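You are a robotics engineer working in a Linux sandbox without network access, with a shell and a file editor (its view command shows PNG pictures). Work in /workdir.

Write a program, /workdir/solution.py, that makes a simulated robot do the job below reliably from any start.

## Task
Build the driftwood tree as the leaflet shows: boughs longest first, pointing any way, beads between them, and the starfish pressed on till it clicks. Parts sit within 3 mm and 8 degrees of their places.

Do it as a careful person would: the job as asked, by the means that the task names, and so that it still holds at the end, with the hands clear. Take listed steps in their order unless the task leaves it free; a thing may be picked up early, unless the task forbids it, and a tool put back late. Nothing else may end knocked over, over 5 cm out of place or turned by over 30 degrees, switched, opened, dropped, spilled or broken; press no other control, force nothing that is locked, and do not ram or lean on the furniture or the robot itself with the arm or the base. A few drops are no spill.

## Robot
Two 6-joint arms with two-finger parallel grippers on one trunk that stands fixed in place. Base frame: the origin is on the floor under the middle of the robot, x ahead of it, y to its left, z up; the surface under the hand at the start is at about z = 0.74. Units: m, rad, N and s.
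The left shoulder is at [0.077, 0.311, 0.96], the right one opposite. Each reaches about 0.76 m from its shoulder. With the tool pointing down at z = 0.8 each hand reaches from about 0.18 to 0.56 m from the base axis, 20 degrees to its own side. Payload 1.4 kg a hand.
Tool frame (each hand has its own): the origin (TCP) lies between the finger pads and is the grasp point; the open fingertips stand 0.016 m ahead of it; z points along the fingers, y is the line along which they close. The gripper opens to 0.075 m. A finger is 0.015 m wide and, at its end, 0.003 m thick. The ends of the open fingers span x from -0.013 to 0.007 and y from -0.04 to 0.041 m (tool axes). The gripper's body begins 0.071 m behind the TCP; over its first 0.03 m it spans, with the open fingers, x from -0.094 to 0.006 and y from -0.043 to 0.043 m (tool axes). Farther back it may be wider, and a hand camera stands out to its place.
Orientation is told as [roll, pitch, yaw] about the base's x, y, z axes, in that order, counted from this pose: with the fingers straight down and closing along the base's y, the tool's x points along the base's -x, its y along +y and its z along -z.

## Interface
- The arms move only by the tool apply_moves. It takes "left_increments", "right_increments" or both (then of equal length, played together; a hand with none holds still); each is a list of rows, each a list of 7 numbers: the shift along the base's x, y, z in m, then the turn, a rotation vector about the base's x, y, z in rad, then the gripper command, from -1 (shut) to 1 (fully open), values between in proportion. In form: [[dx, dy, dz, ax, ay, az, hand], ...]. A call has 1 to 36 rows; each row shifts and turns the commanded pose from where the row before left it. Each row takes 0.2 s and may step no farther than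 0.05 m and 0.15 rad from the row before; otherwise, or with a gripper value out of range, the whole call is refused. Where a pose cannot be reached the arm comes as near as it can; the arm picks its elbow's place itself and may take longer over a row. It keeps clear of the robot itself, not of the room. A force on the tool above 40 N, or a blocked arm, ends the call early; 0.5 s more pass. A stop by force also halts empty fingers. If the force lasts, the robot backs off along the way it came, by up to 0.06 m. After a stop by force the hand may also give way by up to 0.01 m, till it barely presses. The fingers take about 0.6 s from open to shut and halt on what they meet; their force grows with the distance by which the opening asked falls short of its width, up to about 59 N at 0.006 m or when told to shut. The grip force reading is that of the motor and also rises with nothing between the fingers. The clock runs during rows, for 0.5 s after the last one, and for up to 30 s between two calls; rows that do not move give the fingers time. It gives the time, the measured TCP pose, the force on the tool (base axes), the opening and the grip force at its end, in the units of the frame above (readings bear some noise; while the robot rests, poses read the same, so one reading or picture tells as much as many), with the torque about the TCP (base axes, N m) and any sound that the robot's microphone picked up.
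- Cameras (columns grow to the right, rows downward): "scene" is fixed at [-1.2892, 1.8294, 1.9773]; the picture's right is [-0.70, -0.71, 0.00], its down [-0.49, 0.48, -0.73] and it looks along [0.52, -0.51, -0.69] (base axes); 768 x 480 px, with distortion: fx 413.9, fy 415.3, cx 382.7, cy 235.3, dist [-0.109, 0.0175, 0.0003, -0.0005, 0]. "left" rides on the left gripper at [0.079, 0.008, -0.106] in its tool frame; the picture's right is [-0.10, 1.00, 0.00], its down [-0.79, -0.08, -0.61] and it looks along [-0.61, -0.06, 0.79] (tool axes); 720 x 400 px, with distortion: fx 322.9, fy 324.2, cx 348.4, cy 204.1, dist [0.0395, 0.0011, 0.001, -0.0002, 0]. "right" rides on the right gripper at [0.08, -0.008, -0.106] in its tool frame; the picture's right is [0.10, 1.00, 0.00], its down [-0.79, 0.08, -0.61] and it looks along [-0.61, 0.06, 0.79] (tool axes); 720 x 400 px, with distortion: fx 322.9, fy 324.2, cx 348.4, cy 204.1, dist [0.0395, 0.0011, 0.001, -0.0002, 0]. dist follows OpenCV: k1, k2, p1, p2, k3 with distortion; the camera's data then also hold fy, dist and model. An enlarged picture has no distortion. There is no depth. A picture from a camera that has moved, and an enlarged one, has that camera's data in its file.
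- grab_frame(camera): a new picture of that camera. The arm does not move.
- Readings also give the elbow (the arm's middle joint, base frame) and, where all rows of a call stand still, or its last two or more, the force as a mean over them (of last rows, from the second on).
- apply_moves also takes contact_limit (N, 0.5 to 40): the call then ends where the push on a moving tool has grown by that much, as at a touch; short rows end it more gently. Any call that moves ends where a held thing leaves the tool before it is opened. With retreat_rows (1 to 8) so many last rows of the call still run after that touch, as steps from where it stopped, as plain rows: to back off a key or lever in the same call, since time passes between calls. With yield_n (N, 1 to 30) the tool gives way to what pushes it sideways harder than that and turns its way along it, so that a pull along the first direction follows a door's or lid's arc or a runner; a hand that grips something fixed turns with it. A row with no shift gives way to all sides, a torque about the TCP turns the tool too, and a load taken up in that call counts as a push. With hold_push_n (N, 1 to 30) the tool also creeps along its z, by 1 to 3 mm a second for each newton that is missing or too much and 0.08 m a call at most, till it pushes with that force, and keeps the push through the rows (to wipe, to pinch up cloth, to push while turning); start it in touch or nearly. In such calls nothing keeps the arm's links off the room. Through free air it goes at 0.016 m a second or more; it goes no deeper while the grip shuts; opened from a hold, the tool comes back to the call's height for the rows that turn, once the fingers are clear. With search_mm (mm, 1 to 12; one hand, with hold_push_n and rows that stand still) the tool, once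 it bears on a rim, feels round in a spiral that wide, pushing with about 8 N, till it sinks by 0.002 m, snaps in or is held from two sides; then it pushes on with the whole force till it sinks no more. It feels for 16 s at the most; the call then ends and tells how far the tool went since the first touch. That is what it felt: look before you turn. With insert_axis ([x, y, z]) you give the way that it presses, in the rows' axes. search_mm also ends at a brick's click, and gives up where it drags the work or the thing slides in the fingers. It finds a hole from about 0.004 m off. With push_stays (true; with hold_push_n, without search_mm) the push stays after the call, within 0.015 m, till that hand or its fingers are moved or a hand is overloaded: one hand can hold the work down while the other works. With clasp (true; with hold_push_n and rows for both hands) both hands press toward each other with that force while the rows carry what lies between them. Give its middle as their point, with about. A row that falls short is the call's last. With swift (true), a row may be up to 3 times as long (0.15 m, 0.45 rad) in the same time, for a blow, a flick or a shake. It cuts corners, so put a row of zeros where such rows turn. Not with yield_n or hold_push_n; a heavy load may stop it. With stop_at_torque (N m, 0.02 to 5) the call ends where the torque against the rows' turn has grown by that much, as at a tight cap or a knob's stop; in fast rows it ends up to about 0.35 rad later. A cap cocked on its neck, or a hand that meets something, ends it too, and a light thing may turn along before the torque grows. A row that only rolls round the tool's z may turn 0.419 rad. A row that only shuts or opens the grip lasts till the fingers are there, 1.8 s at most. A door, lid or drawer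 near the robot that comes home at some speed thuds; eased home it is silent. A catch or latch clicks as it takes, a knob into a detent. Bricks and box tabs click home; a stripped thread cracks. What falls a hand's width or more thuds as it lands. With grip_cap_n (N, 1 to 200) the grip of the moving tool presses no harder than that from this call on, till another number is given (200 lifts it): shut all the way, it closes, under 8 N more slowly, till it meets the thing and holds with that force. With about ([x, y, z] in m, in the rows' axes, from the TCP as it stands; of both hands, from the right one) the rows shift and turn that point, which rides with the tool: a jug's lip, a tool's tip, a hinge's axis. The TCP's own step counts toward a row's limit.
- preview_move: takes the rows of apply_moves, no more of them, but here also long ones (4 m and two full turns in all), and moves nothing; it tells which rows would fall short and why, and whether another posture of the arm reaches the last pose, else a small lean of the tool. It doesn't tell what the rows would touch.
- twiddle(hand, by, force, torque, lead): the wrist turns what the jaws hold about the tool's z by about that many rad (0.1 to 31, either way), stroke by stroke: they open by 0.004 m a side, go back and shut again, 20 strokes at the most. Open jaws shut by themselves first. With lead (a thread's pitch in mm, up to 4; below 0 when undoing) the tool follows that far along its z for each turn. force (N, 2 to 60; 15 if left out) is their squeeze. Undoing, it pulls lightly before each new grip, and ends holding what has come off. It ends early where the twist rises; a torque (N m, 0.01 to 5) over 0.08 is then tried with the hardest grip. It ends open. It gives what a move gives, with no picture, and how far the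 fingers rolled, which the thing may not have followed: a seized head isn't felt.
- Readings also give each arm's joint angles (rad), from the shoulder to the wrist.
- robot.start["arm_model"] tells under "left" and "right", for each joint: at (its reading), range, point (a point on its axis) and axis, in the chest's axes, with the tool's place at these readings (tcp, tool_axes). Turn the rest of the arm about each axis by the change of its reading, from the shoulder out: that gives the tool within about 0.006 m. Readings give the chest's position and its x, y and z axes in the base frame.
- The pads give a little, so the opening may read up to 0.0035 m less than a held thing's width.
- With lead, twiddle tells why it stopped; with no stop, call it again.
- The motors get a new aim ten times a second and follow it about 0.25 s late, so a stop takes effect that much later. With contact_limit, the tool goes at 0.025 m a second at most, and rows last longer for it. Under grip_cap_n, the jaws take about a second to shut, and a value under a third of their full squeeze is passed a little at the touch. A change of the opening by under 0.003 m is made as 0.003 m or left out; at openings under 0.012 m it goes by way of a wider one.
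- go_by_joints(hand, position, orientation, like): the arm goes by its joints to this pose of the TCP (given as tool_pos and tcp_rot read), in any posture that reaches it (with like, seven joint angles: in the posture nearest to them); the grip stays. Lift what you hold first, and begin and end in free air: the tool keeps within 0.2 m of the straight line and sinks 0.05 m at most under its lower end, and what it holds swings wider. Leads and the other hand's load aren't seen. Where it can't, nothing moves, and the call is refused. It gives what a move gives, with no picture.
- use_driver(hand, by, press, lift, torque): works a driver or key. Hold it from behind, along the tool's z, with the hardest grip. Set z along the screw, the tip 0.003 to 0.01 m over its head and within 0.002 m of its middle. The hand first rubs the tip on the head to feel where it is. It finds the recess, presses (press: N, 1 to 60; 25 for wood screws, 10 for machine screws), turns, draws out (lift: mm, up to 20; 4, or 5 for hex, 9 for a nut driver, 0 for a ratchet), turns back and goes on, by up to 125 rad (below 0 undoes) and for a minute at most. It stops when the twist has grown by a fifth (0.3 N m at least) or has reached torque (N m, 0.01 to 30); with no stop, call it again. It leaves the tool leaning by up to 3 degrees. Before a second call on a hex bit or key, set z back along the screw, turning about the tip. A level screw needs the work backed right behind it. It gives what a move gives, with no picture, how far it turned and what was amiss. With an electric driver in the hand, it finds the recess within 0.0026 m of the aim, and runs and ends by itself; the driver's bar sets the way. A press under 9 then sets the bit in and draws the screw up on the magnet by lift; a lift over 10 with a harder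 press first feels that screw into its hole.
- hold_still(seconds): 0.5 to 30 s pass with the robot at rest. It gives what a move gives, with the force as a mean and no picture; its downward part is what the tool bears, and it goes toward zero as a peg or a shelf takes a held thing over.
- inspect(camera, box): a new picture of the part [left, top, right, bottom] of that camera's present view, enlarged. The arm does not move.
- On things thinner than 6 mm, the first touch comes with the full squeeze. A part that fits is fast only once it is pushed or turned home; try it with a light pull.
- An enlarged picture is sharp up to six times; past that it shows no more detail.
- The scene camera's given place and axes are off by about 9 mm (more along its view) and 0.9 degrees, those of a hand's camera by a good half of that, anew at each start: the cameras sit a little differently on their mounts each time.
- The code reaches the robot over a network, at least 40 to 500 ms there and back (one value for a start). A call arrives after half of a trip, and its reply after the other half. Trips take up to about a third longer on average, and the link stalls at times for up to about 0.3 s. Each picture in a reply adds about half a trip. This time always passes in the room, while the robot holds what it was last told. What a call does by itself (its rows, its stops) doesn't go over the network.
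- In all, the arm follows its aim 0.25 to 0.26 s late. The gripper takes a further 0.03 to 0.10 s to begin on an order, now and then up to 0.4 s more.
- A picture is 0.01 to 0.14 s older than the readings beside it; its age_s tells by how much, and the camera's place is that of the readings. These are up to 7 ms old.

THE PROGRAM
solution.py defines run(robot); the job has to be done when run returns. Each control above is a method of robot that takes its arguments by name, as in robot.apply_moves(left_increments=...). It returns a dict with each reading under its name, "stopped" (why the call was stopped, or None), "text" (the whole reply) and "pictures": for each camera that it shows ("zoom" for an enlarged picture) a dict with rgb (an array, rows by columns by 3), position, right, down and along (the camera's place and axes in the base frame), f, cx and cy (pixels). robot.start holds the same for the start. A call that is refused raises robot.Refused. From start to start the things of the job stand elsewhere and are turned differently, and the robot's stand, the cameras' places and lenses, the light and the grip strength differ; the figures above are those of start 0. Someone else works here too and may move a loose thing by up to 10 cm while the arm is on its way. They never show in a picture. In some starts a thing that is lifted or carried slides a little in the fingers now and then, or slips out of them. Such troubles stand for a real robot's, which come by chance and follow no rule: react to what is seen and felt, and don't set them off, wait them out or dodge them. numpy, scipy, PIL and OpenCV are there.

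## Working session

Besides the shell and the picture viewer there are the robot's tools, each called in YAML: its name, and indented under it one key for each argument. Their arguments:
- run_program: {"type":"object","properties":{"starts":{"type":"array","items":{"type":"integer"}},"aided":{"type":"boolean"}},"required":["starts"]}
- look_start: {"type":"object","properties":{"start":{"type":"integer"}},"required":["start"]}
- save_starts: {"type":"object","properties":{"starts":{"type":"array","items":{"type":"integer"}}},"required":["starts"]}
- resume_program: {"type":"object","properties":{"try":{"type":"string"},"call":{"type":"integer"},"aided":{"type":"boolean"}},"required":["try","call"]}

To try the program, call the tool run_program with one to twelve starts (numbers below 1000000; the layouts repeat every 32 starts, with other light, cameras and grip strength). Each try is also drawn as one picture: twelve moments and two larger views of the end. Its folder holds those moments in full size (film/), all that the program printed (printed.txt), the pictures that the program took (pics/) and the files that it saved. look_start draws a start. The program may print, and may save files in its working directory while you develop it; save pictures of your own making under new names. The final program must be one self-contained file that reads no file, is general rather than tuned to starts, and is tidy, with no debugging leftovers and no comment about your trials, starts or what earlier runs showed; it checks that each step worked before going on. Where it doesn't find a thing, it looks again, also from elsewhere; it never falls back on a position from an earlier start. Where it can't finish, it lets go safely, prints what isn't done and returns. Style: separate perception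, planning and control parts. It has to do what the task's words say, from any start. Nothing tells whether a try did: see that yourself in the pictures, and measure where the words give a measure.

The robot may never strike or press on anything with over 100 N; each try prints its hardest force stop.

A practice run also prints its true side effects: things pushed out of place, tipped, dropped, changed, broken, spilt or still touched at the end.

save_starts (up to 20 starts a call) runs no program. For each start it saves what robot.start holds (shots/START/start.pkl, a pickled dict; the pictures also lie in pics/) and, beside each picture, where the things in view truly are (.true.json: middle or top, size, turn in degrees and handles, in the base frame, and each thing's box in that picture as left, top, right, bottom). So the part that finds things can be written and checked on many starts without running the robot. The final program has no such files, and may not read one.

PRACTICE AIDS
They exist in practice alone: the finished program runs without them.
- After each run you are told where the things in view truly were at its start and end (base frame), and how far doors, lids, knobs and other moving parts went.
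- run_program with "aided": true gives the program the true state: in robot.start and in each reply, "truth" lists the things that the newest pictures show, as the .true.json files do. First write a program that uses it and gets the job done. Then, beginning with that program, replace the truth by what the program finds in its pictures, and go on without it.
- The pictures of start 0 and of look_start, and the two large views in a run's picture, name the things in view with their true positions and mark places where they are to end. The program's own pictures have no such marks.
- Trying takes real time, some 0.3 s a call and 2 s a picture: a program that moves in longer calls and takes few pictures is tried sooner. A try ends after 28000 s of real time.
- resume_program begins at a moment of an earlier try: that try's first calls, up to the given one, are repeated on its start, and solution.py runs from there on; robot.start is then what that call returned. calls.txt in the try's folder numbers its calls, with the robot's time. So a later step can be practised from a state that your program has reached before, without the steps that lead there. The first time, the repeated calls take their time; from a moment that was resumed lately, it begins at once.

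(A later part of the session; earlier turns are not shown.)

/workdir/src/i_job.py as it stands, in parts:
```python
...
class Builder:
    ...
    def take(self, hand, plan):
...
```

```bash
cd /workdir && tail -n 120 runs/043_start43/log.txt | grep -v " pic " | cut -c1-260 | tail -50; cat dev/m.sh
```

```text
[637]  mv l 14 free_hands/step d [-0.9  0.  60.9] p [0.2605, 0.3682, 0.8286] F [-0.4, 0.3, -0.8] w 0.0615 0.1
[638]  mv l 25 _travel/reach/look_at d [  5.3 -37.4   0.6] p [0.2658, 0.3302, 0.8311] F [-0.1, 0.4, 0.0] w 0.0615 0.0
[640]  mv l 15 _travel/reach/look_at d [-37.2  14.   -3.2] p [0.2296, 0.3452, 0.8282] F [0.3, 0.1, 0.8] w 0.0615 0.1
[642]  mv l 28 _travel/reach/look_at d [ 17.9 -37.8   0. ] p [0.2476, 0.3065, 0.8287] F [0.4, 1.1, -0.9] w 0.0615 0.1
[643] plan 15 star 0.030 [0.2511 0.3323 0.7496] left False [ 0.0062  0.     -0.0299]
[644]  mv l 2 open/take/carry_out/step d [0. 0. 0.] p [0.2476, 0.3065, 0.8287] F [0.1, -0.3, 0.3] w 0.0615 0.0
[645]  mv l 36 _travel/reach/look_at d [-0.5 46.8  2.5] p [0.2477, 0.3539, 0.8307] F [0.0, -0.2, 0.4] w 0.0615 0.1
[646]  mv l 2 _travel/reach/look_at d [0. 0. 0.] p [0.2477, 0.3539, 0.8307] F [0.0, 0.4, 0.2] w 0.0615 0.0
[647]   refit 0.69 miss 0.5
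[648]  mv l 9 _travel/reach/go d [16.8 29.7 -8.2] p [0.2641, 0.3822, 0.8228] F [-0.1, -0.4, 0.1] w 0.0615 0.1
[649]   refit 0.69 miss 0.6
[650]  mv l 12 arrive/take d [ -1.3 -13.5 -39.1] p [0.263, 0.3702, 0.7849] F [0.1, 0.7, 0.7] w 0.0615 0.1
[651]  mv l 9 arrive/take d [ -0.3  -1.  -23.7] p [0.2633, 0.3704, 0.7695] F [2.3, -0.6, 0.5] w 0.0615 0.2 stopped in row 7 (left hand): the force on the tool changed by as much as was asked; the commanded pose now lies on the row's line, as far along as the t
[651] SETBACK the left hand was stopped: stopped in row 7 (left hand): the force on the tool changed by as much as was asked; the commanded pose now lies on the row's line, as far along as the tool got
[652]  mv l 14 free_hands/step d [-0.9  0.  61. ] p [0.2603, 0.3692, 0.8277] F [1.3, 0.8, -1.3] w 0.0615 0.0
[653]  mv l 23 _travel/reach/look_at d [ -3.5 -39.6   2.6] p [0.2578, 0.3295, 0.8321] F [-0.2, 0.0, -0.1] w 0.0615 0.0
[655]  mv l 14 _travel/reach/look_at d [-28.7  15.3  -4.3] p [0.2296, 0.3445, 0.8272] F [0.7, 0.7, -0.6] w 0.0615 0.0
[657]  mv l 28 _travel/reach/look_at d [ 18.6 -36.9   0.6] p [0.2479, 0.3076, 0.8278] F [0.0, 0.8, 0.6] w 0.0615 0.1
[658] plan 15 star 0.030 [0.2517 0.3321 0.7491] left False [ 0.007  0.    -0.024]
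[659]  mv l 2 open/take/carry_out/step d [0. 0. 0.] p [0.2478, 0.3076, 0.8278] F [1.3, -0.8, -0.6] w 0.0615 0.0
[660]  mv l 14 _travel/reach/look_at d [21.  23.3  1.1] p [0.2691, 0.3304, 0.8285] F [-0.2, 0.2, -0.7] w 0.0615 0.1
[661]   refit 0.64 miss 0.3
[662]  mv l 8 _travel/reach/go d [-9.2 18.5 -9.6] p [0.2602, 0.3484, 0.8189] F [-1.3, 0.1, 0.4] w 0.0615 0.2
[663]   refit 0.66 miss 0.9
[664]  mv l 12 arrive/take d [  1.2  16.9 -38.8] p [0.2625, 0.3664, 0.7815] F [0.0, -0.3, 0.4] w 0.0615 0.1
[665]  mv l 9 arrive/take d [ -0.8  -1.  -23.5] p [0.26, 0.3652, 0.7591] F [-0.1, -0.3, 3.0] w 0.0615 0.0
[666]  mv l 4 arrive/take d [ 1.6  0.2 -1.2] p [0.2602, 0.365, 0.7589] F [-1.7, 0.9, 5.1] w 0.0615 0.0
[667]  mv l 4 arrive/take d [1.4 0.4 0. ] p [0.2603, 0.3653, 0.7589] F [-0.9, 0.8, 5.6] w 0.0615 0.1
[668]  mv l 2 close_on/take/carry_out/step d [0. 0. 0.] p [0.2655, 0.3661, 0.758] F [-0.9, 0.2, 2.3] w 0.0423 11.6
[669]  mv l 14 take/carry_out d [-0.8 -0.2 61. ] p [0.2607, 0.366, 0.8155] F [0.3, 0.2, -0.4] w 0.0423 11.2
[670]  mv l 19 _travel/reach/go d [-19.5  -2.9   3.1] p [0.2442, 0.3629, 0.8203] F [0.5, -0.1, 0.0] w 0.0423 11.2
[671]  mv l 12 arrive/lay_down d [ -2.4   0.4 -47.4] p [0.2425, 0.3635, 0.7733] F [-0.5, -0.2, -0.8] w 0.0423 11.5
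[672]  mv l 8 lay_down/carry_out d [ -0.5  -0.1 -17.8] p [0.2421, 0.3633, 0.7573] F [0.0, -0.5, 2.0] w 0.0423 11.7 stopped in row 8 (left hand): the force on the tool changed by as much as was asked; the commanded pose now lies on the row's line, as far along 
[673]  mv l 2 open/lay_down/carry_out/step d [0. 0. 0.] p [0.242, 0.3623, 0.7586] F [0.4, -0.3, 0.9] w 0.0622 0.0
[674]  mv l 14 lay_down/carry_out d [  7.5 -14.   61. ] p [0.2493, 0.35, 0.8175] F [-0.3, -1.2, -0.7] w 0.0622 0.0
[675]  mv l 25 _travel/reach/look_at d [ 13.9 -21.3  11. ] p [0.2634, 0.3276, 0.8288] F [0.1, -0.5, 0.4] w 0.0622 0.1
[677]  mv l 16 _travel/reach/look_at d [-37.3  19.4  -1.8] p [0.2283, 0.3479, 0.828] F [0.7, 0.1, 0.1] w 0.0622 0.1
[679]  mv l 29 _travel/reach/look_at d [ 16.4 -42.8  -1. ] p [0.2433, 0.3045, 0.8267] F [0.2, 0.4, -0.3] w 0.0622 0.0
[680] plan 15 star 0.030 [0.2467 0.328  0.7489] left True [ 0.0078  0.     -0.028 ]
[681]  mv l 2 open/take/carry_out/step d [0. 0. 0.] p [0.2432, 0.3045, 0.8266] F [-1.4, 0.3, 1.0] w 0.0622 0.0
[682]  mv l 31 _travel/reach/look_at d [-4.5 35.6  3.9] p [0.2395, 0.3405, 0.8309] F [-0.4, -0.1, -0.3] w 0.0622 0.1
[683]   refit 0.69 miss 0.8
[684]  mv l 12 _travel/reach/go d [-5.  26.5 -5.7] p [0.2346, 0.3666, 0.8254] F [-0.4, 0.6, 0.1] w 0.0622 0.0
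[685]   refit 0.69 miss 0.5
[686]  mv l 11 arrive/take d [  7.9 -13.1 -39. ] p [0.2423, 0.3534, 0.7861] F [-0.1, 0.6, 0.3] w 0.0622 0.0
[687]  mv l 9 arrive/take d [ -0.1  -0.4 -22.6] p [0.2417, 0.3537, 0.7676] F [0.5, -0.2, 1.0] w 0.0622 0.0 stopped in row 9 (left hand): the force on the tool changed by as much as was asked; the commanded pose now lies on the row's line, as far along as the t
[687] SETBACK the left hand was stopped: stopped in row 9 (left hand): the force on the tool changed by as much as was asked; the commanded pose now lies on the row's line, as far along as the tool got
[688]  mv l 14 free_hands/attempt d [-0.9  0.5 61.3] p [0.2405, 0.3548, 0.8271] F [-0.1, -0.2, -0.6] w 0.0622 0.2
[689]  mv l 18 _travel/reach/go d [ 32.3  34.5 203. ] p [0.2738, 0.3894, 1.029] F [0.3, 0.2, 0.2] w 0.0622 0.2
[689] cpu 134.667375435
#!/bin/bash
# m.sh RUN from to [grep -v pattern]: compact log with moves
awk -v a=$2 -v b=$3 '{n=substr($1,2)+0; if (n>=a && n<=b) print}' /workdir/runs/$1/log.txt | grep -v "score\|_travel${4:+\\|$4}" | sed 's/np.float64//g; s/\/step[a-z/]*//; s/  */ /g; s/, / /g' | cut -c1-${W:-175}
```

```bash
cd /workdir && grep -n "arrive/take\|plan 15\|lay_down/carry" runs/043_start43/log.txt | tail -48 | sed 's/the force on the tool.*//' | cut -c1-170; for r in runs/04[0-3]_start*; do echo $r $(grep -c "arrive/take.*stopped" $r/log.txt); done
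```

```text
819:[521] plan 15 star 0.030 [0.3681 0.0721 0.754 ] left False [ 0.0121 -0.0124  0.0058]
827:[527]  mv l 11 arrive/take d [ 12.5  -7.3 -34.9] p [0.3684, 0.0745, 0.791] F [0.1, -0.8, 0.7] w 0.062 0.1
828:[528]  mv l 9 arrive/take d [ -0.4  -0.4 -25.3] p [0.3695, 0.0732, 0.7672] F [-0.1, -0.4, 0.2] w 0.062 0.0
829:[529]  mv l 4 arrive/take d [-1.5  0.9 -1.5] p [0.3694, 0.0733, 0.7669] F [0.5, 0.6, 2.2] w 0.062 0.0
830:[530]  mv l 4 arrive/take d [-1.4  0.8 -1.2] p [0.3691, 0.0731, 0.7668] F [-0.5, 0.3, 2.5] w 0.062 0.1
841:[539] plan 15 star 0.030 [0.374  0.0737 0.7539] left False [ 0.0104  0.     -0.024 ]
849:[545]  mv l 11 arrive/take d [  6.1 -12.4 -35.4] p [0.3874, 0.052, 0.8038] F [-0.3, -0.7, -0.5] w 0.062 0.1
850:[546]  mv l 10 arrive/take d [ -1.   -0.1 -27. ] p [0.3862, 0.0514, 0.7805] F [0.7, 0.3, 2.4] w 0.062 0.0
851:[547]  mv l 4 arrive/take d [ 0.2  0.5 -3.7] p [0.3873, 0.051, 0.78] F [-1.2, 0.9, 2.0] w 0.062 0.0
852:[548]  mv l 4 arrive/take d [-0.8  0.9 -3.2] p [0.3879, 0.0511, 0.78] F [-2.3, 1.0, 4.6] w 0.062 0.0
858:[554]  mv l 8 lay_down/carry_out d [  0.3  -0.1 -18. ] p [0.2628, 0.3621, 0.7638] F [-0.4, -0.5, 0.8] w 0.0415 14.7 stopped in row 8 (left hand): 
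859:[555]  mv l 2 open/lay_down/carry_out/step d [0. 0. 0.] p [0.2557, 0.3626, 0.7669] F [-0.5, -0.1, 5.5] w 0.0615 0.2
860:[556]  mv l 14 lay_down/carry_out d [ -0.2 -15.6  60.5] p [0.2619, 0.3479, 0.8225] F [0.2, 0.4, -0.8] w 0.0615 0.0
867:[562] plan 15 star 0.030 [0.2513 0.3322 0.7492] left True [ 0.007  0.    -0.028]
876:[569]  mv l 11 arrive/take d [ -0.5 -15.1 -38.3] p [0.2661, 0.3636, 0.7863] F [-0.6, -0.1, 0.2] w 0.0615 0.1
877:[570]  mv l 9 arrive/take d [ -1.2  -0.8 -22.8] p [0.2627, 0.3633, 0.7646] F [-0.1, 0.2, 1.2] w 0.0615 0.1
878:[571]  mv l 4 arrive/take d [ 2.2 -0.5 -1.1] p [0.2624, 0.3633, 0.7648] F [-1.1, 0.0, 0.3] w 0.0615 0.1 stopped in row 4 (left hand): 
887:[578] plan 15 star 0.030 [0.2514 0.3323 0.7493] left True [ 0.007  0.    -0.028]
896:[585]  mv l 11 arrive/take d [  1.1 -15.  -38. ] p [0.2667, 0.3633, 0.7867] F [1.0, 0.7, 0.8] w 0.0615 0.1
897:[586]  mv l 4 arrive/take d [-2.1 -0.1 -0. ] p [0.2637, 0.3628, 0.7857] F [0.2, 0.6, -0.7] w 0.0615 0.1
898:[587]  mv l 9 arrive/take d [  1.2   0.2 -22.2] p [0.2632, 0.3635, 0.7715] F [-2.2, 0.5, 0.6] w 0.0615 0.0 stopped in row 7 (left hand): 
907:[594] plan 15 star 0.030 [0.2512 0.3322 0.7497] left True [ 0.0073  0.     -0.026 ]
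916:[601]  mv l 11 arrive/take d [ -1.5 -14.6 -38.3] p [0.2666, 0.3591, 0.7893] F [-0.5, 0.4, 1.7] w 0.0615 0.1
917:[602]  mv l 4 arrive/take d [-1.5 -1.7 -0.1] p [0.2661, 0.3566, 0.7887] F [0.2, -0.7, 0.2] w 0.0615 0.1
918:[603]  mv l 9 arrive/take d [ -0.8   0.6 -23.8] p [0.2672, 0.358, 0.7746] F [-0.4, 0.5, 0.8] w 0.0615 0.0 the left forearm leant on something, up to 11 N stopped in r
927:[610] plan 15 star 0.030 [0.251  0.3321 0.7497] left True [ 0.0073  0.     -0.026 ]
936:[617]  mv l 12 arrive/take d [ -0.7 -16.4 -39. ] p [0.2669, 0.3569, 0.7883] F [-0.7, 0.2, 0.9] w 0.0615 0.0
937:[618]  mv l 4 arrive/take d [-1.6  0.7 -0. ] p [0.2667, 0.3572, 0.7878] F [0.5, 0.4, 0.6] w 0.0615 0.1
938:[619]  mv l 9 arrive/take d [ -1.1   0.2 -23.1] p [0.2677, 0.3571, 0.7749] F [-0.2, 0.9, 1.3] w 0.0615 0.1 the left forearm leant on something, up to 13 N stopped in 
947:[626] plan 15 star 0.030 [0.2508 0.3323 0.7498] left False [ 0.0062  0.     -0.0299]
956:[633]  mv l 12 arrive/take d [ -2.3 -13.4 -40.3] p [0.2636, 0.37, 0.7836] F [0.7, 0.2, 0.9] w 0.0615 0.1
957:[634]  mv l 4 arrive/take d [-1.5 -1.  -0.1] p [0.2591, 0.3701, 0.7819] F [-0.5, -0.2, -0.1] w 0.0615 0.1
958:[635]  mv l 4 arrive/take d [ 3.  -1.1 -0. ] p [0.2636, 0.369, 0.7826] F [-1.6, -0.2, -0.4] w 0.0615 0.0
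959:[636]  mv l 9 arrive/take d [ -1.2  -0.1 -21.8] p [0.2614, 0.3682, 0.7696] F [-0.2, -0.2, -0.2] w 0.0615 0.0 stopped in row 7 (left hand): 
968:[643] plan 15 star 0.030 [0.2511 0.3323 0.7496] left False [ 0.0062  0.     -0.0299]
977:[650]  mv l 12 arrive/take d [ -1.3 -13.5 -39.1] p [0.263, 0.3702, 0.7849] F [0.1, 0.7, 0.7] w 0.0615 0.1
978:[651]  mv l 9 arrive/take d [ -0.3  -1.  -23.7] p [0.2633, 0.3704, 0.7695] F [2.3, -0.6, 0.5] w 0.0615 0.2 stopped in row 7 (left hand): 
987:[658] plan 15 star 0.030 [0.2517 0.3321 0.7491] left False [ 0.007  0.    -0.024]
995:[664]  mv l 12 arrive/take d [  1.2  16.9 -38.8] p [0.2625, 0.3664, 0.7815] F [0.0, -0.3, 0.4] w 0.0615 0.1
996:[665]  mv l 9 arrive/take d [ -0.8  -1.  -23.5] p [0.26, 0.3652, 0.7591] F [-0.1, -0.3, 3.0] w 0.0615 0.0
997:[666]  mv l 4 arrive/take d [ 1.6  0.2 -1.2] p [0.2602, 0.365, 0.7589] F [-1.7, 0.9, 5.1] w 0.0615 0.0
998:[667]  mv l 4 arrive/take d [1.4 0.4 0. ] p [0.2603, 0.3653, 0.7589] F [-0.9, 0.8, 5.6] w 0.0615 0.1
1003:[672]  mv l 8 lay_down/carry_out d [ -0.5  -0.1 -17.8] p [0.2421, 0.3633, 0.7573] F [0.0, -0.5, 2.0] w 0.0423 11.7 stopped in row 8 (left hand): 
1004:[673]  mv l 2 open/lay_down/carry_out/step d [0. 0. 0.] p [0.242, 0.3623, 0.7586] F [0.4, -0.3, 0.9] w 0.0622 0.0
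1005:[674]  mv l 14 lay_down/carry_out d [  7.5 -14.   61. ] p [0.2493, 0.35, 0.8175] F [-0.3, -1.2, -0.7] w 0.0622 0.0
1012:[680] plan 15 star 0.030 [0.2467 0.328  0.7489] left True [ 0.0078  0.     -0.028 ]
1020:[686]  mv l 11 arrive/take d [  7.9 -13.1 -39. ] p [0.2423, 0.3534, 0.7861] F [-0.1, 0.6, 0.3] w 0.0622 0.0
1021:[687]  mv l 9 arrive/take d [ -0.1  -0.4 -22.6] p [0.2417, 0.3537, 0.7676] F [0.5, -0.2, 1.0] w 0.0622 0.0 stopped in row 9 (left hand): 
runs/040_start0 0
runs/041_start0 0
runs/042_start0 0
runs/043_start37 0
runs/043_start43 7
runs/043_start45 0
runs/043_start47 0
runs/043_start49 0
runs/043_start50 0
runs/043_start67 0
```

```bash
cd /workdir && cat src/f_moves.py
```

```text
# ======================================================================================
# Planning: grasps, and ways down the rod
# ======================================================================================

APPROACH = 0.06  # how far above its grasp a hand takes its last look
FLOOR_GAP = 0.0018
HOVER = 0.011  # the gap between a part and the rod's tip while they are lined up
ENTRY = 0.018  # how far a part goes down from the tip to be safely on the rod
STAR_SEAT = 0.015  # how deep the rod goes into the socket before it is pressed
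STRADDLE = 0.026  # the opening with which the fingers pass on both sides of the starfish's top arm


@dataclass
class Plan:
    part: Part
    arm: Arm
    grasp: Pose  # the tool's pose in the part's frame
    goal: Pose  # the part's pose on the rod or, if it has to be laid down first, on the table
    on_rod: bool


def approach_opening(part):
    return 0.062 if part.kind == "star" else 0.044


def star_grasp(part, pitch, sense=1, notch=0):
    """The fingers close on the ends of the lower arms, or stand in two notches so many on from the side ones.
    With sense 1 the socket is on the camera's side."""
    spin = turn([notch * 72 * DEG, 0, 0])
    axes = spin @ turn([0, pitch * sense, 0]) @ np.array([[0, 0, -1], [0, -sense, 0], [-sense, 0, 0.0]])
    if notch:  # one of these notches lies so low that the fingers have to close level
        axes = axes @ turn([np.arcsin(part.pose.R[2] @ axes[:, 1]), 0, 0])
    grasp = Pose.placing(np.array([-0.002, 0, FINGERTIP[2] - 0.009]), spin @ (STAR_WAIST if notch else STAR_GRIP), axes)
    tips = (part.pose @ grasp) @ np.array([[x, y, FINGERTIP[2]] for x in (-0.006, 0.006) for y in (-0.028, 0.028)])
    return grasp.shifted(-axes[:, 2] * max(part.floor + FLOOR_GAP / 3 - tips[:, 2].min(), 0))


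def edge_grasp(part, heading, offset, pitch, roll=0.0):
    """The fingertips stand on both sides of a bead or a bough, `offset` short of its hole."""
    height = FLOOR_GAP + abs(np.sin(roll)) * (approach_opening(part) - 0.008) / 2
    return Pose.placing(FINGERTIP, -level(heading) * offset + UP * (height - part.height), tool_axes(heading, pitch, roll))


def square_grasps(part, arm):
    """The tool's poses in the part's frame with which it can be put on the rod, each with a cost."""
    if part.kind == "star":
        return [(abs(pitch + 4) / 15, star_grasp(part, pitch * DEG)) for pitch in (0, -8, -16, 8, 16, 24)]
    if part.kind == "bough":
        ways = [(offset / 0.025, heading, offset) for heading in (0, np.pi)
                for offset in (0.004, 0.02, 0.032, 0.043, 0.054, 0.064) if offset < part.length / 2 - 0.017]
    else:
        ahead = bearing(part.pose.p - arm.shoulder) - bearing(part.pose.R[:, 0])
        ways = [(abs(swing) / 30, ahead + swing * DEG, 0.001) for swing in range(-75, 76, 15)]
    return [(cost + abs(pitch - 37) / 8, edge_grasp(part, heading, offset, pitch * DEG))
            for cost, heading, offset in ways for pitch in (37, 41, 32, 26, 18, 8)]


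def firm_grasps(part, arm):
    """Those, and the starfish taken the other way round, which only serves to lay it down elsewhere."""
    more = [(3 + abs(pitch) / 15, star_grasp(part, pitch * DEG, -1)) for pitch in (0, -12, 12, -24, 24) if part.kind == "star"]
    return square_grasps(part, arm) + more


def all_grasps(part, arm):
    """Those, and slanting ones for parts that cannot be taken in any other way."""
    if part.kind == "star":
        more = [(8 + abs(pitch) / 15, star_grasp(part, pitch * DEG, sense, notch))
                for pitch in (0, -12, 12, -24, 24) for sense in (1, -1) for notch in (2, -2)]
    else:
        more = [(8, edge_grasp(part, heading, 0.004, pitch * DEG, roll * DEG))
                for pitch in (32, 18) for heading in (0, np.pi) for roll in (12, -12) if part.kind == "bough"]
    return firm_grasps(part, arm) + more


def is_free(shape, pose, blocks, margin=0.006):
    return (shape.arm.slack(pose) > 3 * DEG and clearance(shape.at(pose, shape.body), blocks) > margin
            and clearance(shape.at(pose, shape.fingers), blocks) > -0.0005 and shape.clears_trunk(pose))


def facing(tool):
    """The heading along which a hand looks."""
    return bearing(np.cross(tool.R[:, 1], UP))


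def before_grasp(tool):
    return tool.shifted(UP * APPROACH - level(facing(tool)) * 0.015)


def can_reach(arm, part, pose, grasp, blocks):
    """Whether the hand can come down on this grasp of a part that lies at `pose`, and has not failed there twice."""
    shape, tool = Shape(arm, approach_opening(part) + 0.002), pose @ grasp
    failures = sum(by is arm and tool.is_near(failed, 0.012, 12 * DEG) for by, failed in part.failures)
    return failures < 2 and all(is_free(shape, each, blocks) for each in (tool, before_grasp(tool), tool.shifted(UP * 0.025)))


def free_fall(arm, part, grasp, goal, bench, blocks):
    """How far above its seat a part has to be let go, because the gripper's body comes down on the rod."""
    shape = Shape(arm, 2 * BEAD_RADIUS + 0.012)
    start = bench.tip[2] + 2 * HOVER + part.height - goal.p[2]
    lowest = np.inf
    for rise in np.linspace(start, 0, int(start / 0.006) + 2):
        if not is_free(shape, (goal @ grasp).shifted(UP * rise), blocks, 0.008):
            break
        lowest = rise
    return lowest


def righted(arm, axes, held, mouth, bench):
    """Tool axes near these with which a part that is `held` so goes on the rod as upright as the arm can manage."""
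    lean = np.cross(axes @ held.R[:, 2], UP)
    for share in (1.0, 0.7, 0.4) if np.linalg.norm(lean) > 2.5 * DEG else ():
        tool = Pose.placing(mouth, bench.tip, turn(lean * share) @ axes)
        if all(is_free(Shape(arm, 0.04), tool.shifted(UP * rise), bench.blocks(), 0.004) for rise in (HOVER, -ENTRY)):
            return tool.R
    return axes


def grasp_options(arms, part, bench, grasps):
    """The arms and grasps that might take a part, the easiest first."""
    options = []
    for arm in arms:
        stretch = sum(np.linalg.norm((place - arm.shoulder)[:2]) for place in (part.pose.p, bench.tip))
        if np.linalg.norm((part.pose.p - arm.shoulder)[:2]) < 0.76:
            options += [(stretch / 0.1 + cost, arm, grasp) for cost, grasp in grasps(part, arm)]
    return [option[1:] for option in sorted(options, key=lambda option: option[0])]


def takers(arms, part, bench, blocks, grasps=all_grasps):
    return ((arm, grasp) for arm, grasp in grasp_options(arms, part, bench, grasps) if can_reach(arm, part, part.pose, grasp, blocks))


def seats(arm, part, grasp, bench):
    """The part's poses on the rod, the easiest first."""
    height = bench.tip[2] - STAR_SEAT if part.kind == "star" else bench.seat + 0.003
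    ahead = bearing(bench.tip - arm.shoulder) - facing(grasp)
    return [Pose(bench.rod(height + part.height), turn(UP * (ahead + swing * DEG))) for swing in (0, -12, 12, -24, 24, -36, 36)]


def can_watch(arms, arm, tool, bench):
    """Whether the other hand can look from enough sides at what this one holds over the rod."""
    blocks = bench.blocks(rod_margin=0.02) + Shape(arm, 0.03).blocks(tool, 0.05)
    return len(watch_posts(arms[1 - arms.index(arm)], bench.tip, blocks)) >= 6


def plan_mounting(arms, part, bench, blocks):
    """A plan by which one hand takes the part as it lies and leaves it on the rod."""
    fall = max(bench.tip[2] - 0.08 - bench.seat, 0) if part.kind in BEAD_COLOURS else 0.0
    leans = (0.0, 4 * DEG) if part.kind == "star" else (0.0,)  # the starfish may have to be righted
    for arm, grasp in takers(arms, part, bench, blocks, square_grasps):
        for goal in seats(arm, part, grasp, bench):
            hover = Pose(bench.tip + UP * (HOVER + part.height), goal.R) @ grasp
            is_clear = all(free_fall(arm, part, grasp, Pose(goal.p, goal.R @ turn([0, lean, 0])), bench, blocks) <= fall for lean in leans)
            if is_clear and can_watch(arms, arm, hover, bench):
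                return Plan(part, arm, grasp, goal, True)
    return None


def resting_places(part, bench, blocks):
    """The part as it would lie at free places on the bare table before the stand, or where another part has lain."""
    turns = [0.0] if part.kind in BEAD_COLOURS else np.array([0, -1, 1, -2, 2, -3, 3, -4, 4, -5, 5, 6]) * 30 * DEG
    spots = [(np.array([bench.tip[0] - back, bench.tip[1] + aside, TABLE_Z]), heading, True)
             for heading in turns for back in (0.155, 0.19) for aside in (-0.07, -0.14, 0.0, 0.07, -0.21, 0.14)]
    spots += [(place, heading + flip, False) for place, heading in bench.vacated for flip in (0, np.pi) if part.kind != "star"]
    for place, heading, bare in spots:
        pose = lying_star(place + UP * 0.008, heading, 14 * DEG) if part.kind == "star" else Pose(place + UP * part.height, turn(UP * heading))
        laid = Part(part.kind, pose, place[2], part.length)
        balls = laid.balls()
        balls = np.column_stack([(pose @ balls[:, :3])[:, :2], np.full(len(balls), BOARD_Z + 0.03), balls[:, 3]])
        back, aside = (bench.tip - balls[:, :3])[:, :2].T
        on_table = np.all((back < 0.235) & ((back > 0.125) | (abs(aside) < 0.08)))
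        if (on_table or not bare) and clearance(balls, [each + [0, 0, 0, 0, 0, 0, 0.03 * (each[6] > TABLE_Z)] for each in blocks]) > 0.018:
            yield laid


def plan_relay(arms, part, bench, blocks, planned=(), grasps=all_grasps):
    """A plan by which a hand lays the part down so that it can then be taken to the rod, also past the `planned` blocks."""
    places = list(resting_places(part, bench, blocks))

    @functools.cache
    def serves(laid):
        """Even if the part does not come to lie quite as planned."""
        poses = (Pose(laid.pose.p + [0.005 * sense, 0, 0], turn(UP * 8 * DEG * sense) @ laid.pose.R) for sense in (1, -1))
        return all(plan_mounting(arms, replace(laid, pose=pose), bench, blocks + list(planned)) for pose in poses)

    for arm, grasp in itertools.islice(takers(arms, part, bench, blocks, grasps), 24):
        for laid in places:
            swing = bearing(laid.pose.R[:, 1]) - bearing(part.pose.R[:, 1])
            goal = Pose(np.append(laid.pose.p[:2], part.pose.p[2] - part.floor + laid.floor), turn(UP * swing) @ part.pose.R)
            if can_reach(arm, part, goal.shifted(UP * 0.002), grasp, blocks) and serves(laid):
                return Plan(part, arm, grasp, goal, False)
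    return None


def plan_star_rescue(arms, bench, plan):
    """A plan that takes the starfish aside if the given one, for a bough, would make it harder to take."""
    bough = replace(plan.part, pose=plan.goal).blocks()
    for star, grasps in itertools.product([part for part in bench.parts if part.kind == "star"], (firm_grasps, all_grasps)):
        if any(takers(arms, star, bench, bench.blocks(without=bench.parts) + list(shrunk(bough, -0.005)), grasps)):
            break
        rescue = plan_relay(arms, star, bench, bench.blocks([star]), shrunk(bough, -0.015), grasps)
        if rescue:
            return rescue
    return None


def plan_clearing(arms, part, bench):
    """A plan that takes aside another part, which keeps the hands from this one."""
    others = sorted((other for other in bench.parts if other is not part), key=lambda other: np.linalg.norm(other.pose.p - part.pose.p))
    for count, other in enumerate(others[:4], 1):
        if any(takers(arms, part, bench, bench.blocks([part, *others[:count]]))):
            return plan_relay(arms, other, bench, bench.blocks([other]))
    return None


def plan_next(arms, bench):
    """What to do next so as to get the next part on the rod; None if there is no way."""
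    wanted = bench.wanted()
    for planner, part in itertools.product((plan_mounting, plan_relay), wanted):
        plan = planner(arms, part, bench, bench.blocks([part]))
        if plan:
            return plan.on_rod and part.kind == "bough" and plan_star_rescue(arms, bench, plan) or plan
    return next(filter(None, (plan_clearing(arms, part, bench) for part in wanted)), None)


def plan_press(arms, star, blocks):
    """An arm, and the pose of its tool in which the fingers lie on the shoulders of the starfish on the rod."""
    for arm in sorted(arms, key=lambda arm: abs(wrap(bearing(star.pose.R[:, 0]) - bearing(star.pose.p - arm.shoulder), np.pi))):
        ahead = bearing(star.pose.p - arm.shoulder)
        heading = ahead + np.clip(wrap(bearing(star.pose.R[:, 0]) - ahead, np.pi), -36 * DEG, 36 * DEG)
        tool = Pose.placing(np.array([FINGERTIP[0], 0, -0.015]), star.pose.p + UP * STAR_SHOULDER, tool_axes(heading, 90 * DEG))
        if all(is_free(Shape(arm, STRADDLE), pose, blocks) for pose in (tool, before_press(tool))):
            return arm, tool
    raise Setback("no hand can reach the starfish to press it")


def before_press(tool):
    return tool.shifted(UP * 0.012 - tool.R[:, 2] * 0.07)
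```

```bash
cd /workdir && grep -n "leant\|lean" runs/0[34]*/log.txt | sed 's/the force on the tool.*//' | cut -c1-260 | head -30; ls runs/043_start43 runs/043_start43/film; cat dev/log.py; cat src/a_base.py
```

```text
runs/036_start33/log.txt:875:[548]   lean 0.61 [0.0488 0.0943] [-1.7796 -1.6859] mouth [-0.1354  0.0138  0.1053]
runs/036_start33/log.txt:889:[553]   lean 0.62 [-1.7183 -1.9564] [-1.5781 -2.0784] mouth [-0.2766 -0.26    0.2161]
runs/036_start33/log.txt:903:[558]   lean 0.60 [-1.5607 -1.9201] [-1.737  -2.8984] mouth [ 0.3389 -0.1306  0.2673]
runs/036_start33/log.txt:923:[567]   lean 0.59 [-1.6684 -2.7867] [6.455  2.6737] mouth [ 0.0312 -0.0907  0.3813]
runs/036_start33/log.txt:938:[573]   lean 0.61 [-0.1559 -0.134 ] [0.3177 0.957 ] mouth [-0.4779  0.9259 -0.2088]
runs/036_start33/log.txt:952:[578]   lean 0.61 [0.5215 1.0537] [0.3406 0.6773] mouth [-0.2697  0.1211  0.0607]
runs/036_start36/log.txt:934:[574]   lean 0.66 [-0.2418  0.196 ] [ 2.4729 -1.45  ] mouth [0.0297 0.5322 0.0691]
runs/036_start36/log.txt:948:[579]   lean 0.65 [ 3.1527 -1.9467] [ 3.4152 -1.3927] mouth [-0.0289 -0.0061  0.0456]
runs/036_start38/log.txt:939:[596]   lean 0.64 [0.1855 0.0578] [0.8777 0.5949] mouth [0.1785 0.6403 0.2072]
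runs/036_start38/log.txt:953:[601]   lean 0.63 [0.5833 0.3986] [0.9355 1.0678] mouth [-0.1404 -0.2038 -0.0773]
runs/036_start40/log.txt:852:[520]   lean 0.61 [-0.462  -0.3144] [ 1.6524 -0.5322] mouth [-0.302   0.5372 -0.1968]
runs/036_start40/log.txt:865:[524]   lean 0.60 [ 1.9628 -0.2543] [2.8965 0.036 ] mouth [-0.5195  0.51   -0.1326]
runs/036_start48/log.txt:920:[578]   lean 0.61 [0.2182 0.152 ] [ 6.5517 -0.6184] mouth [0.0998 0.4202 0.1562]
runs/036_start48/log.txt:933:[582]   lean 0.61 [ 0.065  -0.1227] [-1.1646  0.1459] mouth [0.4191 0.231  0.0845]
runs/036_start67/log.txt:893:[548]   lean 0.61 [ 0.1525 -0.1934] [ 4.501  -4.2664] mouth [-0.4133 -0.1326  0.1404]
runs/036_start67/log.txt:907:[553]   lean 0.58 [ 0.106  -0.0015] [-0.5456 -1.762 ] mouth [-0.2379  0.5307 -0.018 ]
runs/036_start67/log.txt:920:[557]   lean 0.56 [-0.7453 -1.762 ] [1.7686 1.2212] mouth [-0.5921  0.2415  0.0334]
runs/036_start74/log.txt:911:[568]   lean 0.64 [0.1246 0.0652] [0.4503 3.4494] mouth [-0.4385  0.4027 -0.2111]
runs/036_start74/log.txt:924:[572]   lean 0.61 [0.4604 3.4843] [0.5112 2.0893] mouth [0.1257 0.3344 0.0526]
runs/037_start39/log.txt:934:[565]   lean 0.65 [ 0.0681 -0.3777] [ 5.1072 -3.4746] mouth [ 0.1583 -0.0848  0.1767]
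runs/037_start39/log.txt:948:[570]   lean 0.64 [-0.0042  0.0964] [0.3377 0.0804] mouth [-0.3749  0.5265 -0.1288]
runs/037_start39/log.txt:961:[574]   lean 0.64 [0.4491 0.1723] [0.6717 0.2772] mouth [-0.0649  0.2043  0.172 ]
runs/037_start44/log.txt:957:[593]   lean 0.65 [-0.1235 -0.0931] [10.4942 -5.2448] mouth [-0.1508  0.0879 -0.0427]
runs/037_start44/log.txt:971:[598]   lean 0.64 [ 3.0262 -1.6258] [ 4.3499 -1.5944] mouth [0.2374 0.8285 0.1807]
runs/037_start46/log.txt:810:[510]   lean 0.64 [0.231  0.0227] [ 3.2774 10.7744] mouth [-0.2126  0.0979  0.0124]
runs/037_start46/log.txt:824:[515]   lean 0.65 [-0.035   0.1399] [-1.3306  2.4571] mouth [-0.098  -0.0488 -0.0596]
runs/037_start46/log.txt:837:[519]   lean 0.63 [-1.2301  2.5156] [0.26   0.4044] mouth [-0.1866  0.2302 -0.1972]
runs/037_start46/log.txt:853:[525]   lean 0.64 [0.8564 0.5905] [1.4443 0.6387] mouth [-0.1779 -0.0414  0.1338]
runs/037_start46/log.txt:903:[561]   lean 0.62 [-0.3623 -0.3318] [0.2218 4.2286] mouth [-0.3422  0.273  -0.1087]
runs/037_start46/log.txt:917:[566]   lean 0.64 [0.0047 0.1319] [-1.2228  1.0083] mouth [-0.3164 -0.0166  0.1147]
runs/043_start43:
calls.txt
film
film.png
log.pkl
log.txt
pics
printed.txt
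solution.py
state_60.pkl

runs/043_start43/film:
00_0s.png
01_46s.png
02_116s.png
03_191s.png
04_291s.png
05_469s.png
06_666s.png
07_1029s.png
08_1212s.png
09_1419s.png
10_1753s.png
11_2032s.png


# ---- development tail ----
import pickle, sys, time, traceback
np.set_printoptions(linewidth=220, suppress=True, precision=4)
_V = []; _LOG = open('log.txt', 'w'); _N = [0]; _T0 = time.process_time()
def L(*a): print('[%d]' % _N[0], *a, file=_LOG, flush=True)
def _who(k=2):
    f = sys._getframe(k); o = []
    while f and len(o) < 5:
        if f.f_code.co_name not in ('<listcomp>', '<genexpr>', '<lambda>'): o.append(f.f_code.co_name)
        f = f.f_back
    return o
class _Rec:
    def __init__(s, r): s.r = r; s.start = r.start; s.Refused = r.Refused; s.last = None
    def __getattr__(s, n):
        def f(**kw):
            r = getattr(s.r, n)(**kw); _N[0] += 1; s.last = r
            if n == 'apply_moves':
                k = 'left' if 'left_increments' in kw else 'right'; rows = np.array(kw[k + '_increments'])
                odd = [l[:170] for l in r['text'].split('\n') if not l.startswith(('stops so far', 'clock', 'left_', 'right_', 'chest', 'left joints', 'right joints', 'truth')) and l.strip()]
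                L(' mv', k[0], len(rows), '/'.join(w for w in _who() if w not in ('play', 'follow', 'move'))[:40], 'd', (rows[:, :3].sum(0) * 1e3).round(1), 'p', r[k + '_tool_pos'], 'F', r[k + '_contact_force'], 'w', r[k + '_gripper_width'], r[k + '_gripper_force'], *odd)
            return r
        return f
_look = Hand.look
def _lk(self, points=None):
    v = _look(self, points); r = self.robot.last; v.n = len(_V)
    _V.append(dict(side=self.side, who=_who(), call=_N[0], pic={a: b for a, b in r['pictures']['zoom'].items() if a != 'rgb'}, joints=v.joints, opening=v.opening, errors=self.arm.errors.copy(), arm=self.arm, truth=r.get('truth'), points=points))
    L(' pic', v.n, self.side[0], '/'.join(_who()[:3]))
    return v
Hand.look = _lk
import types
_m = types.ModuleType('sol'); sys.modules['sol'] = _m
for _k, _v in list(globals().items()):
    if isinstance(_v, type) and _v.__module__ == Pose.__module__ and _v is not Pose: _v.__module__ = 'sol'; setattr(_m, _k, _v)
Pose.__module__ = 'sol'; _m.Pose = Pose
class _P(pickle.Pickler):
    def persistent_id(s, o): return 'robot' if isinstance(o, _Rec) else None
def save(b):
    m = b.mishaps; b.mishaps = None
    with open('state_%d.pkl' % _N[0], 'wb') as f: _P(f).dump(b)
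    b.mishaps = m
    L('saved', _N[0])
def load(robot, path):
    u = pickle.Unpickler(open(path, 'rb')); u.persistent_load = lambda k: robot
    _N[0] = int(path.rsplit('_', 1)[1][:-4]); b = u.load(); robot.last = robot.start
    b.mishaps = (Setback, robot.Refused, np.linalg.LinAlgError)
    for h in b.crew.hands: h._note(robot.start); h.trail=collections.deque(maxlen=5)
    return b
def inventory(b):
    L('tip', b.bench.tip)
    for p in b.bench.parts: L('  ', p.kind, p.pose.p, '%.0f' % (bearing(p.pose.R[:, 0]) / DEG), 'floor %.4f' % p.floor, len(p.marks), '%.3f' % p.length, (np.array(p.reaches) * 2e3).round())
_run = globals().get('run')
def run(robot):
    rec = _Rec(robot); extra = {}
    try: (globals().get('dev_run') or _run)(rec)
    except Exception: L(traceback.format_exc()); print(traceback.format_exc()[-700:])
    st = dict(robot.start); st['pictures'] = {k: {a: (b if a != 'rgb' else np.zeros(b.shape[:2] + (0,))) for a, b in v.items()} for k, v in st.get('pictures', {}).items()}
    pickle.dump(dict(start=st, views=_V), open('log.pkl', 'wb')); L('cpu', time.process_time() - _T0)
def tr():
    T = _V[-1]['truth'] or []
    L('   truth', *[(t['name'].split()[-1], t['centre'], t['yaw'], t['tilt']) for t in T if t['centre'][2] > 0.765 and (t['centre'][2] >= max(u['centre'][2] for u in T if 'stand' not in u['name']) or 'stand' in t['name'] and t['tilt'])])
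"""Builds the driftwood tree with a two-armed robot.

One hand takes a part and threads it on the rod while the other hand's camera watches from the side.
A part that cannot be taken to the rod as it lies is first laid down elsewhere.
Sections: constants, geometry, perception, planning, control, the job. Units: m, rad, N.
"""
import collections
import functools
import itertools
from dataclasses import dataclass, field, replace

import cv2
import numpy as np
from scipy import ndimage, optimize
from scipy.sparse import csgraph
from scipy.spatial.transform import Rotation

# ======================================================================================
# Constants: the kit as its leaflet lists it, and the hand
# ======================================================================================

DEG = np.pi / 180
UP = np.array([0.0, 0.0, 1.0])
SIDES = ("left", "right")

WORK_MIDDLE = np.array([0.46, 0.05, 0.75])  # the part of the table that the hands can reach
WORK_HALF = (0.28, 0.65)
TABLE_Z = 0.740
BOARD_Z = 0.748
STONE_Z = 0.770
STONE_RADIUS = 0.074
ROD_TOP = 0.985
ROD_RADIUS = 0.003
ROD_CONE = 0.006
ROD_FLAT = 0.001
HOLE_RADIUS = 0.0037
BEAD_RADIUS = 0.012
BEAD_HEIGHT = 0.012
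BOUGH_WIDTH = 0.024
BOUGH_HEIGHT = 0.014
BOUGH_LENGTHS = (0.200, 0.181, 0.162, 0.143, 0.124, 0.105, 0.086, 0.067)
BEAD_COLOURS = ("teal", "teal", "teal", "green", "green", "white", "white")
ORDER = [kind for colour in (*BEAD_COLOURS, "star") for kind in ("bough", colour)]

# The starfish's frame: its origin is the star's middle, z points away from the socket, x stands on the star's faces.
STAR_RADIUS = 0.0345
STAR_NOTCH = 0.013
STAR_TIP_WIDTH = 0.006
STAR_THICKNESS = 0.005
STAR_EDGES = (0.0, 0.003)  # between these two depths along x lies the rounded rim that shows as its outline
STAR_SHOULDER = 0.012  # the height of the side arms' upper edges
STAR_GRIP = np.array([0.0, 0.0, -0.026])  # between the ends of the two lower arms
STAR_WAIST = np.array([0.0, 0.0, -0.010])  # between the two side notches
SOCKET_RADIUS = 0.012
SOCKET_MOUTH = -0.037
SOCKET_SHOULDER = -0.018

FULL_OPENING = 0.075
FINGER_LENGTH = 0.087
FINGERTIP = np.array([0.006, 0.0, 0.016])  # the corner of a finger's end that faces the hand's camera
FINGERTIP_HALF_THICKNESS = 0.0012


class Setback(Exception):
    """A step has not worked."""


# ======================================================================================
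# Geometry
# ======================================================================================

def unit(vector):
    return vector / np.linalg.norm(vector, axis=-1, keepdims=True)


def turn(rotation_vector):
    return cv2.Rodrigues(np.asarray(rotation_vector, float))[0]


def turn_between(start, end):
    """The rotation vector, in the base's axes, that takes the axes `start` to the axes `end`."""
    return Rotation.from_matrix(end @ start.T).as_rotvec()


def wrap(angle, period=2 * np.pi):
    return (angle + period / 2) % period - period / 2


def level(heading):
    """The level unit vector that points this way."""
    return np.array([np.cos(heading), np.sin(heading), 0.0])


def bearing(vector):
    return np.arctan2(vector[1], vector[0])


def angle_about(axis, start, end):
    start, end = start - axis * (axis @ start), end - axis * (axis @ end)
    return np.arctan2(axis @ np.cross(start, end), start @ end)


FINGERS_DOWN = np.diag([-1.0, 1.0, -1.0])


def tool_axes(heading, pitch, roll=0.0):
    """Tool axes with the camera looking along `heading` and the fingers raised forward from straight down."""
    return turn([0, 0, heading]) @ turn([roll, 0, 0]) @ turn([0, -pitch, 0]) @ FINGERS_DOWN


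@dataclass(frozen=True)
class Pose:
    p: np.ndarray
    R: np.ndarray

    @staticmethod
    def placing(point, place, axes):
        """The pose with these axes that brings `point` of its own frame to `place`."""
        return Pose(place - axes @ point, axes)

    def __matmul__(self, other):
        if isinstance(other, Pose):
            return Pose(self @ other.p, self.R @ other.R)
        return np.asarray(other) @ self.R.T + self.p

    def inverse(self):
        return Pose(-self.R.T @ self.p, self.R.T)

    def local(self, points):
        return (np.asarray(points) - self.p) @ self.R

    def shifted(self, shift):
        return Pose(self.p + shift, self.R)

    def is_near(self, other, distance, angle):
        return np.linalg.norm(other.p - self.p) < distance and np.linalg.norm(turn_between(self.R, other.R)) < angle

    def way_to(self, goal, step, angle):
        """Evenly spaced poses up to and including `goal`."""
        shift, spin = goal.p - self.p, turn_between(self.R, goal.R)
        count = int(max(np.linalg.norm(shift) / step, np.linalg.norm(spin) / angle)) + 1
        return [Pose(self.p + shift * k, turn(spin * k) @ self.R) for k in np.arange(1, count + 1) / count]


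def corners(centre, half):
    """The eight corners of an upright box."""
    return centre + np.array(list(itertools.product((-1, 1), repeat=3))) * half


def block(start, end, radius, bottom, top):
    """An obstacle: all between two heights that lies within `radius` of a level line."""
    return np.array([*start[:2], *end[:2], radius, bottom, top])


def shrunk(blocks, by):
    return np.asarray(blocks) + [0, 0, 0, 0, -by, by, -by]


TRUNK = [block([0.065, -0.42], [0.065, 0.42], 0.1, 0.0, 0.843),  # with the room that the robot keeps round it
         *(block([0.06, y], [0.06, y], 0.06, 0.0, 1.0) for y in (0.3, -0.3))]


def row_of_balls(start, end, radius, spacing):
    count = int(np.linalg.norm(np.subtract(end, start)) / spacing) + 2
    return np.column_stack([np.linspace(start, end, count), np.full(count, radius)])


def read_pose(reply, side):
    axes = Rotation.from_euler("xyz", reply[side + "_tcp_rot"]).as_matrix() @ FINGERS_DOWN
    return Pose(np.array(reply[side + "_tool_pos"], float), axes)


def picture_pose(picture):
    axes = Rotation.from_matrix(np.column_stack([picture["right"], picture["down"], picture["along"]]))
    return Pose(np.array(picture["position"], float), axes.as_matrix())


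class Arm:
    """One arm's kinematics, and the errors that lie between its readings and its true pose."""

    JOINTS = [0, 1, 3, 4, 5, 6]
    MIDDLE = np.array([0.0, 0.3, 1.3, 1.0, np.pi / 2, 0.0])
    LEAST_BEND = 33 * DEG  # of the elbow; the readings of a straighter arm cannot be trusted
    STIFFNESS = np.array([80.0, 80.0, 80.0, 11.0, 11.0, 11.0])  # N m per radian by which a joint lags its aim
    DROOP = 0.016  # of a wrist joint that bears the whole hand; the readings do not show it
    ERROR_SPREAD = np.r_[np.array([0.5, 1.4, 1.4, 2.0, 1.0, 1.5]) * DEG,  # the joints' offsets
                         np.full(3, 0.5 * DEG), 0.006, 0.004, 0.006,  # the camera's turn and shift on its mount
                         0.004, 0.008, 0.007, 0.007, 0.007, 0.005,  # the joints' gains
                         0.008, 0.004, 0.003, 0.003, 0.01]  # the shoulder's shift and lean

    def __init__(self, start, side):
        model, chest = start["arm_model"][side], np.array(start["chest position"])
        self.side = side
        self.at = np.array(model["at"])[self.JOINTS]
        self.limits = np.array(model["range"])[self.JOINTS]
        self.points = np.array(model["point"])[self.JOINTS] + chest
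        self.axes = unit(np.array(model["axis"])[self.JOINTS])
        self.tool = Pose(np.array(model["tcp"]) + chest, Rotation.from_matrix(np.array(model["tool_axes"]).T).as_matrix())
        self.shoulder = self.points[0]
        self.wrist = self.points[5] + self.axes[5] * (self.axes[5] @ (self.points[4] - self.points[5]))
        picture = start["pictures"][side]
        self.told_mount = read_pose(start, side).inverse() @ picture_pose(picture)
        self.lens = np.array([picture["f"], picture["cx"], picture["cy"]])
        self.frame_size = np.array(picture["rgb"].shape[1::-1])
        self.errors = np.zeros(len(self.ERROR_SPREAD))

    @property
    def mount(self):
        return Pose(self.told_mount.p + self.errors[9:12], turn(self.errors[6:9]) @ self.told_mount.R)

    @property
    def misplacement(self):
        """Takes the arm from where it is told to stand to where it truly does."""
        return Pose.placing(self.shoulder, self.shoulder + self.errors[18:21], turn([*self.errors[21:], 0]))

    def chain(self, joints):
        """The tool's pose and the places of the joints at these joint angles."""
        shift, axes, places = np.zeros(3), np.eye(3), []
        for point, axis, angle in zip(self.points, self.axes, joints - self.at):
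            places.append(axes @ point + shift)
            axes = axes @ turn(axis * angle)
            shift = places[-1] - axes @ point
        return Pose(shift, axes) @ self.tool, np.array(places)

    def joints_at(self, pose):
        """The joint angles for this pose of the tool, limits aside; None if it is too far away."""
        motion = pose @ self.tool.inverse()
        change = np.zeros(6)
        wrist = motion @ self.wrist - self.shoulder
        change[0] = angle_about(self.axes[0], self.wrist - self.shoulder, wrist)
        back = turn(-self.axes[0] * change[0])
        wrist, spin, hinge = back @ wrist + self.shoulder, back @ motion.R, self.axes[1]
        sense = np.sign(self.axes[4] @ np.cross(hinge, self.axes[5]))
        pitch = angle_about(hinge, self.axes[4], sense * np.cross(hinge, spin @ self.axes[5]))
        span = wrist - turn(hinge * pitch) @ (self.wrist - self.points[3]) - self.points[1]
        upper, fore = self.points[2] - self.points[1], self.points[3] - self.points[2]
        cosine = (span @ span - upper @ upper - fore @ fore) / (2 * np.linalg.norm(upper) * np.linalg.norm(fore))
        if abs(cosine) >= 1:
            return None
        change[2] = np.arccos(cosine) - angle_about(hinge, upper, fore)
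        change[1] = angle_about(hinge, upper + turn(hinge * change[2]) @ fore, span)
        change[3] = pitch - change[1] - change[2]
        spin = turn(-hinge * pitch) @ spin
        change[4] = angle_about(self.axes[4], self.axes[5], spin @ self.axes[5])
        spin = turn(-self.axes[4] * change[4]) @ spin
        change[5] = angle_about(self.axes[5], self.axes[4], spin @ self.axes[4])
        middle = self.limits.mean(1)
        return middle + wrap(self.at + change - middle)

    def slack(self, pose):
        """How far the nearest joint is from its end when the tool truly has this pose."""
        joints = self.joints_at(self.misplacement.inverse() @ pose)
        if joints is None:
            return -1.0
        joints = joints - self.offsets(joints)
        return min(np.min(joints - self.limits[:, 0]), np.min(self.limits[:, 1] - joints), joints[2] - self.LEAST_BEND)

    def offsets(self, joints):
        pitch = np.pi - joints[1:4].sum()
        load = np.array([0, 0, 0, np.sin(pitch) * np.sin(joints[4]), np.cos(pitch) * np.cos(joints[4]), 0])
        return self.errors[:6] + self.errors[12:18] * (joints - self.MIDDLE) + self.DROOP * load

    def lag_under(self, joints, force):
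        """By how much the joints have to be aimed past their places for the tool to push with this force."""
        levers = np.array([self.chain(joints + change)[0].p - self.chain(joints)[0].p for change in 1e-4 * np.eye(6)]) / 1e-4
        return levers @ force / self.STIFFNESS

    def _offset(self, pose, joints, offsets):
        return self.chain(joints + offsets)[0] @ self.chain(joints)[0].inverse() @ pose

    def true_pose(self, reading, joints):
        return self.misplacement @ self._offset(reading, joints, self.offsets(joints))

    def reading_at(self, pose):
        """What the arm reads when the tool truly has this pose."""
        pose = self.misplacement.inverse() @ pose
        joints = self.joints_at(pose)
        return pose if joints is None else self._offset(pose, joints, -self.offsets(joints - self.offsets(joints)))

    def aimed(self, target, heading, elevation, distance, below=16 * DEG):
        """The tool pose whose camera looks down on `target`, which shows `below` its line of sight."""
        sight = self.mount.R[:, 2]
        pitch = np.pi / 2 - elevation - np.arctan2(-sight[0], sight[2]) + below
        place = target - distance * (level(heading) * np.cos(elevation) - UP * np.sin(elevation))
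        return Pose.placing(self.mount.p, place, tool_axes(heading, pitch))
```

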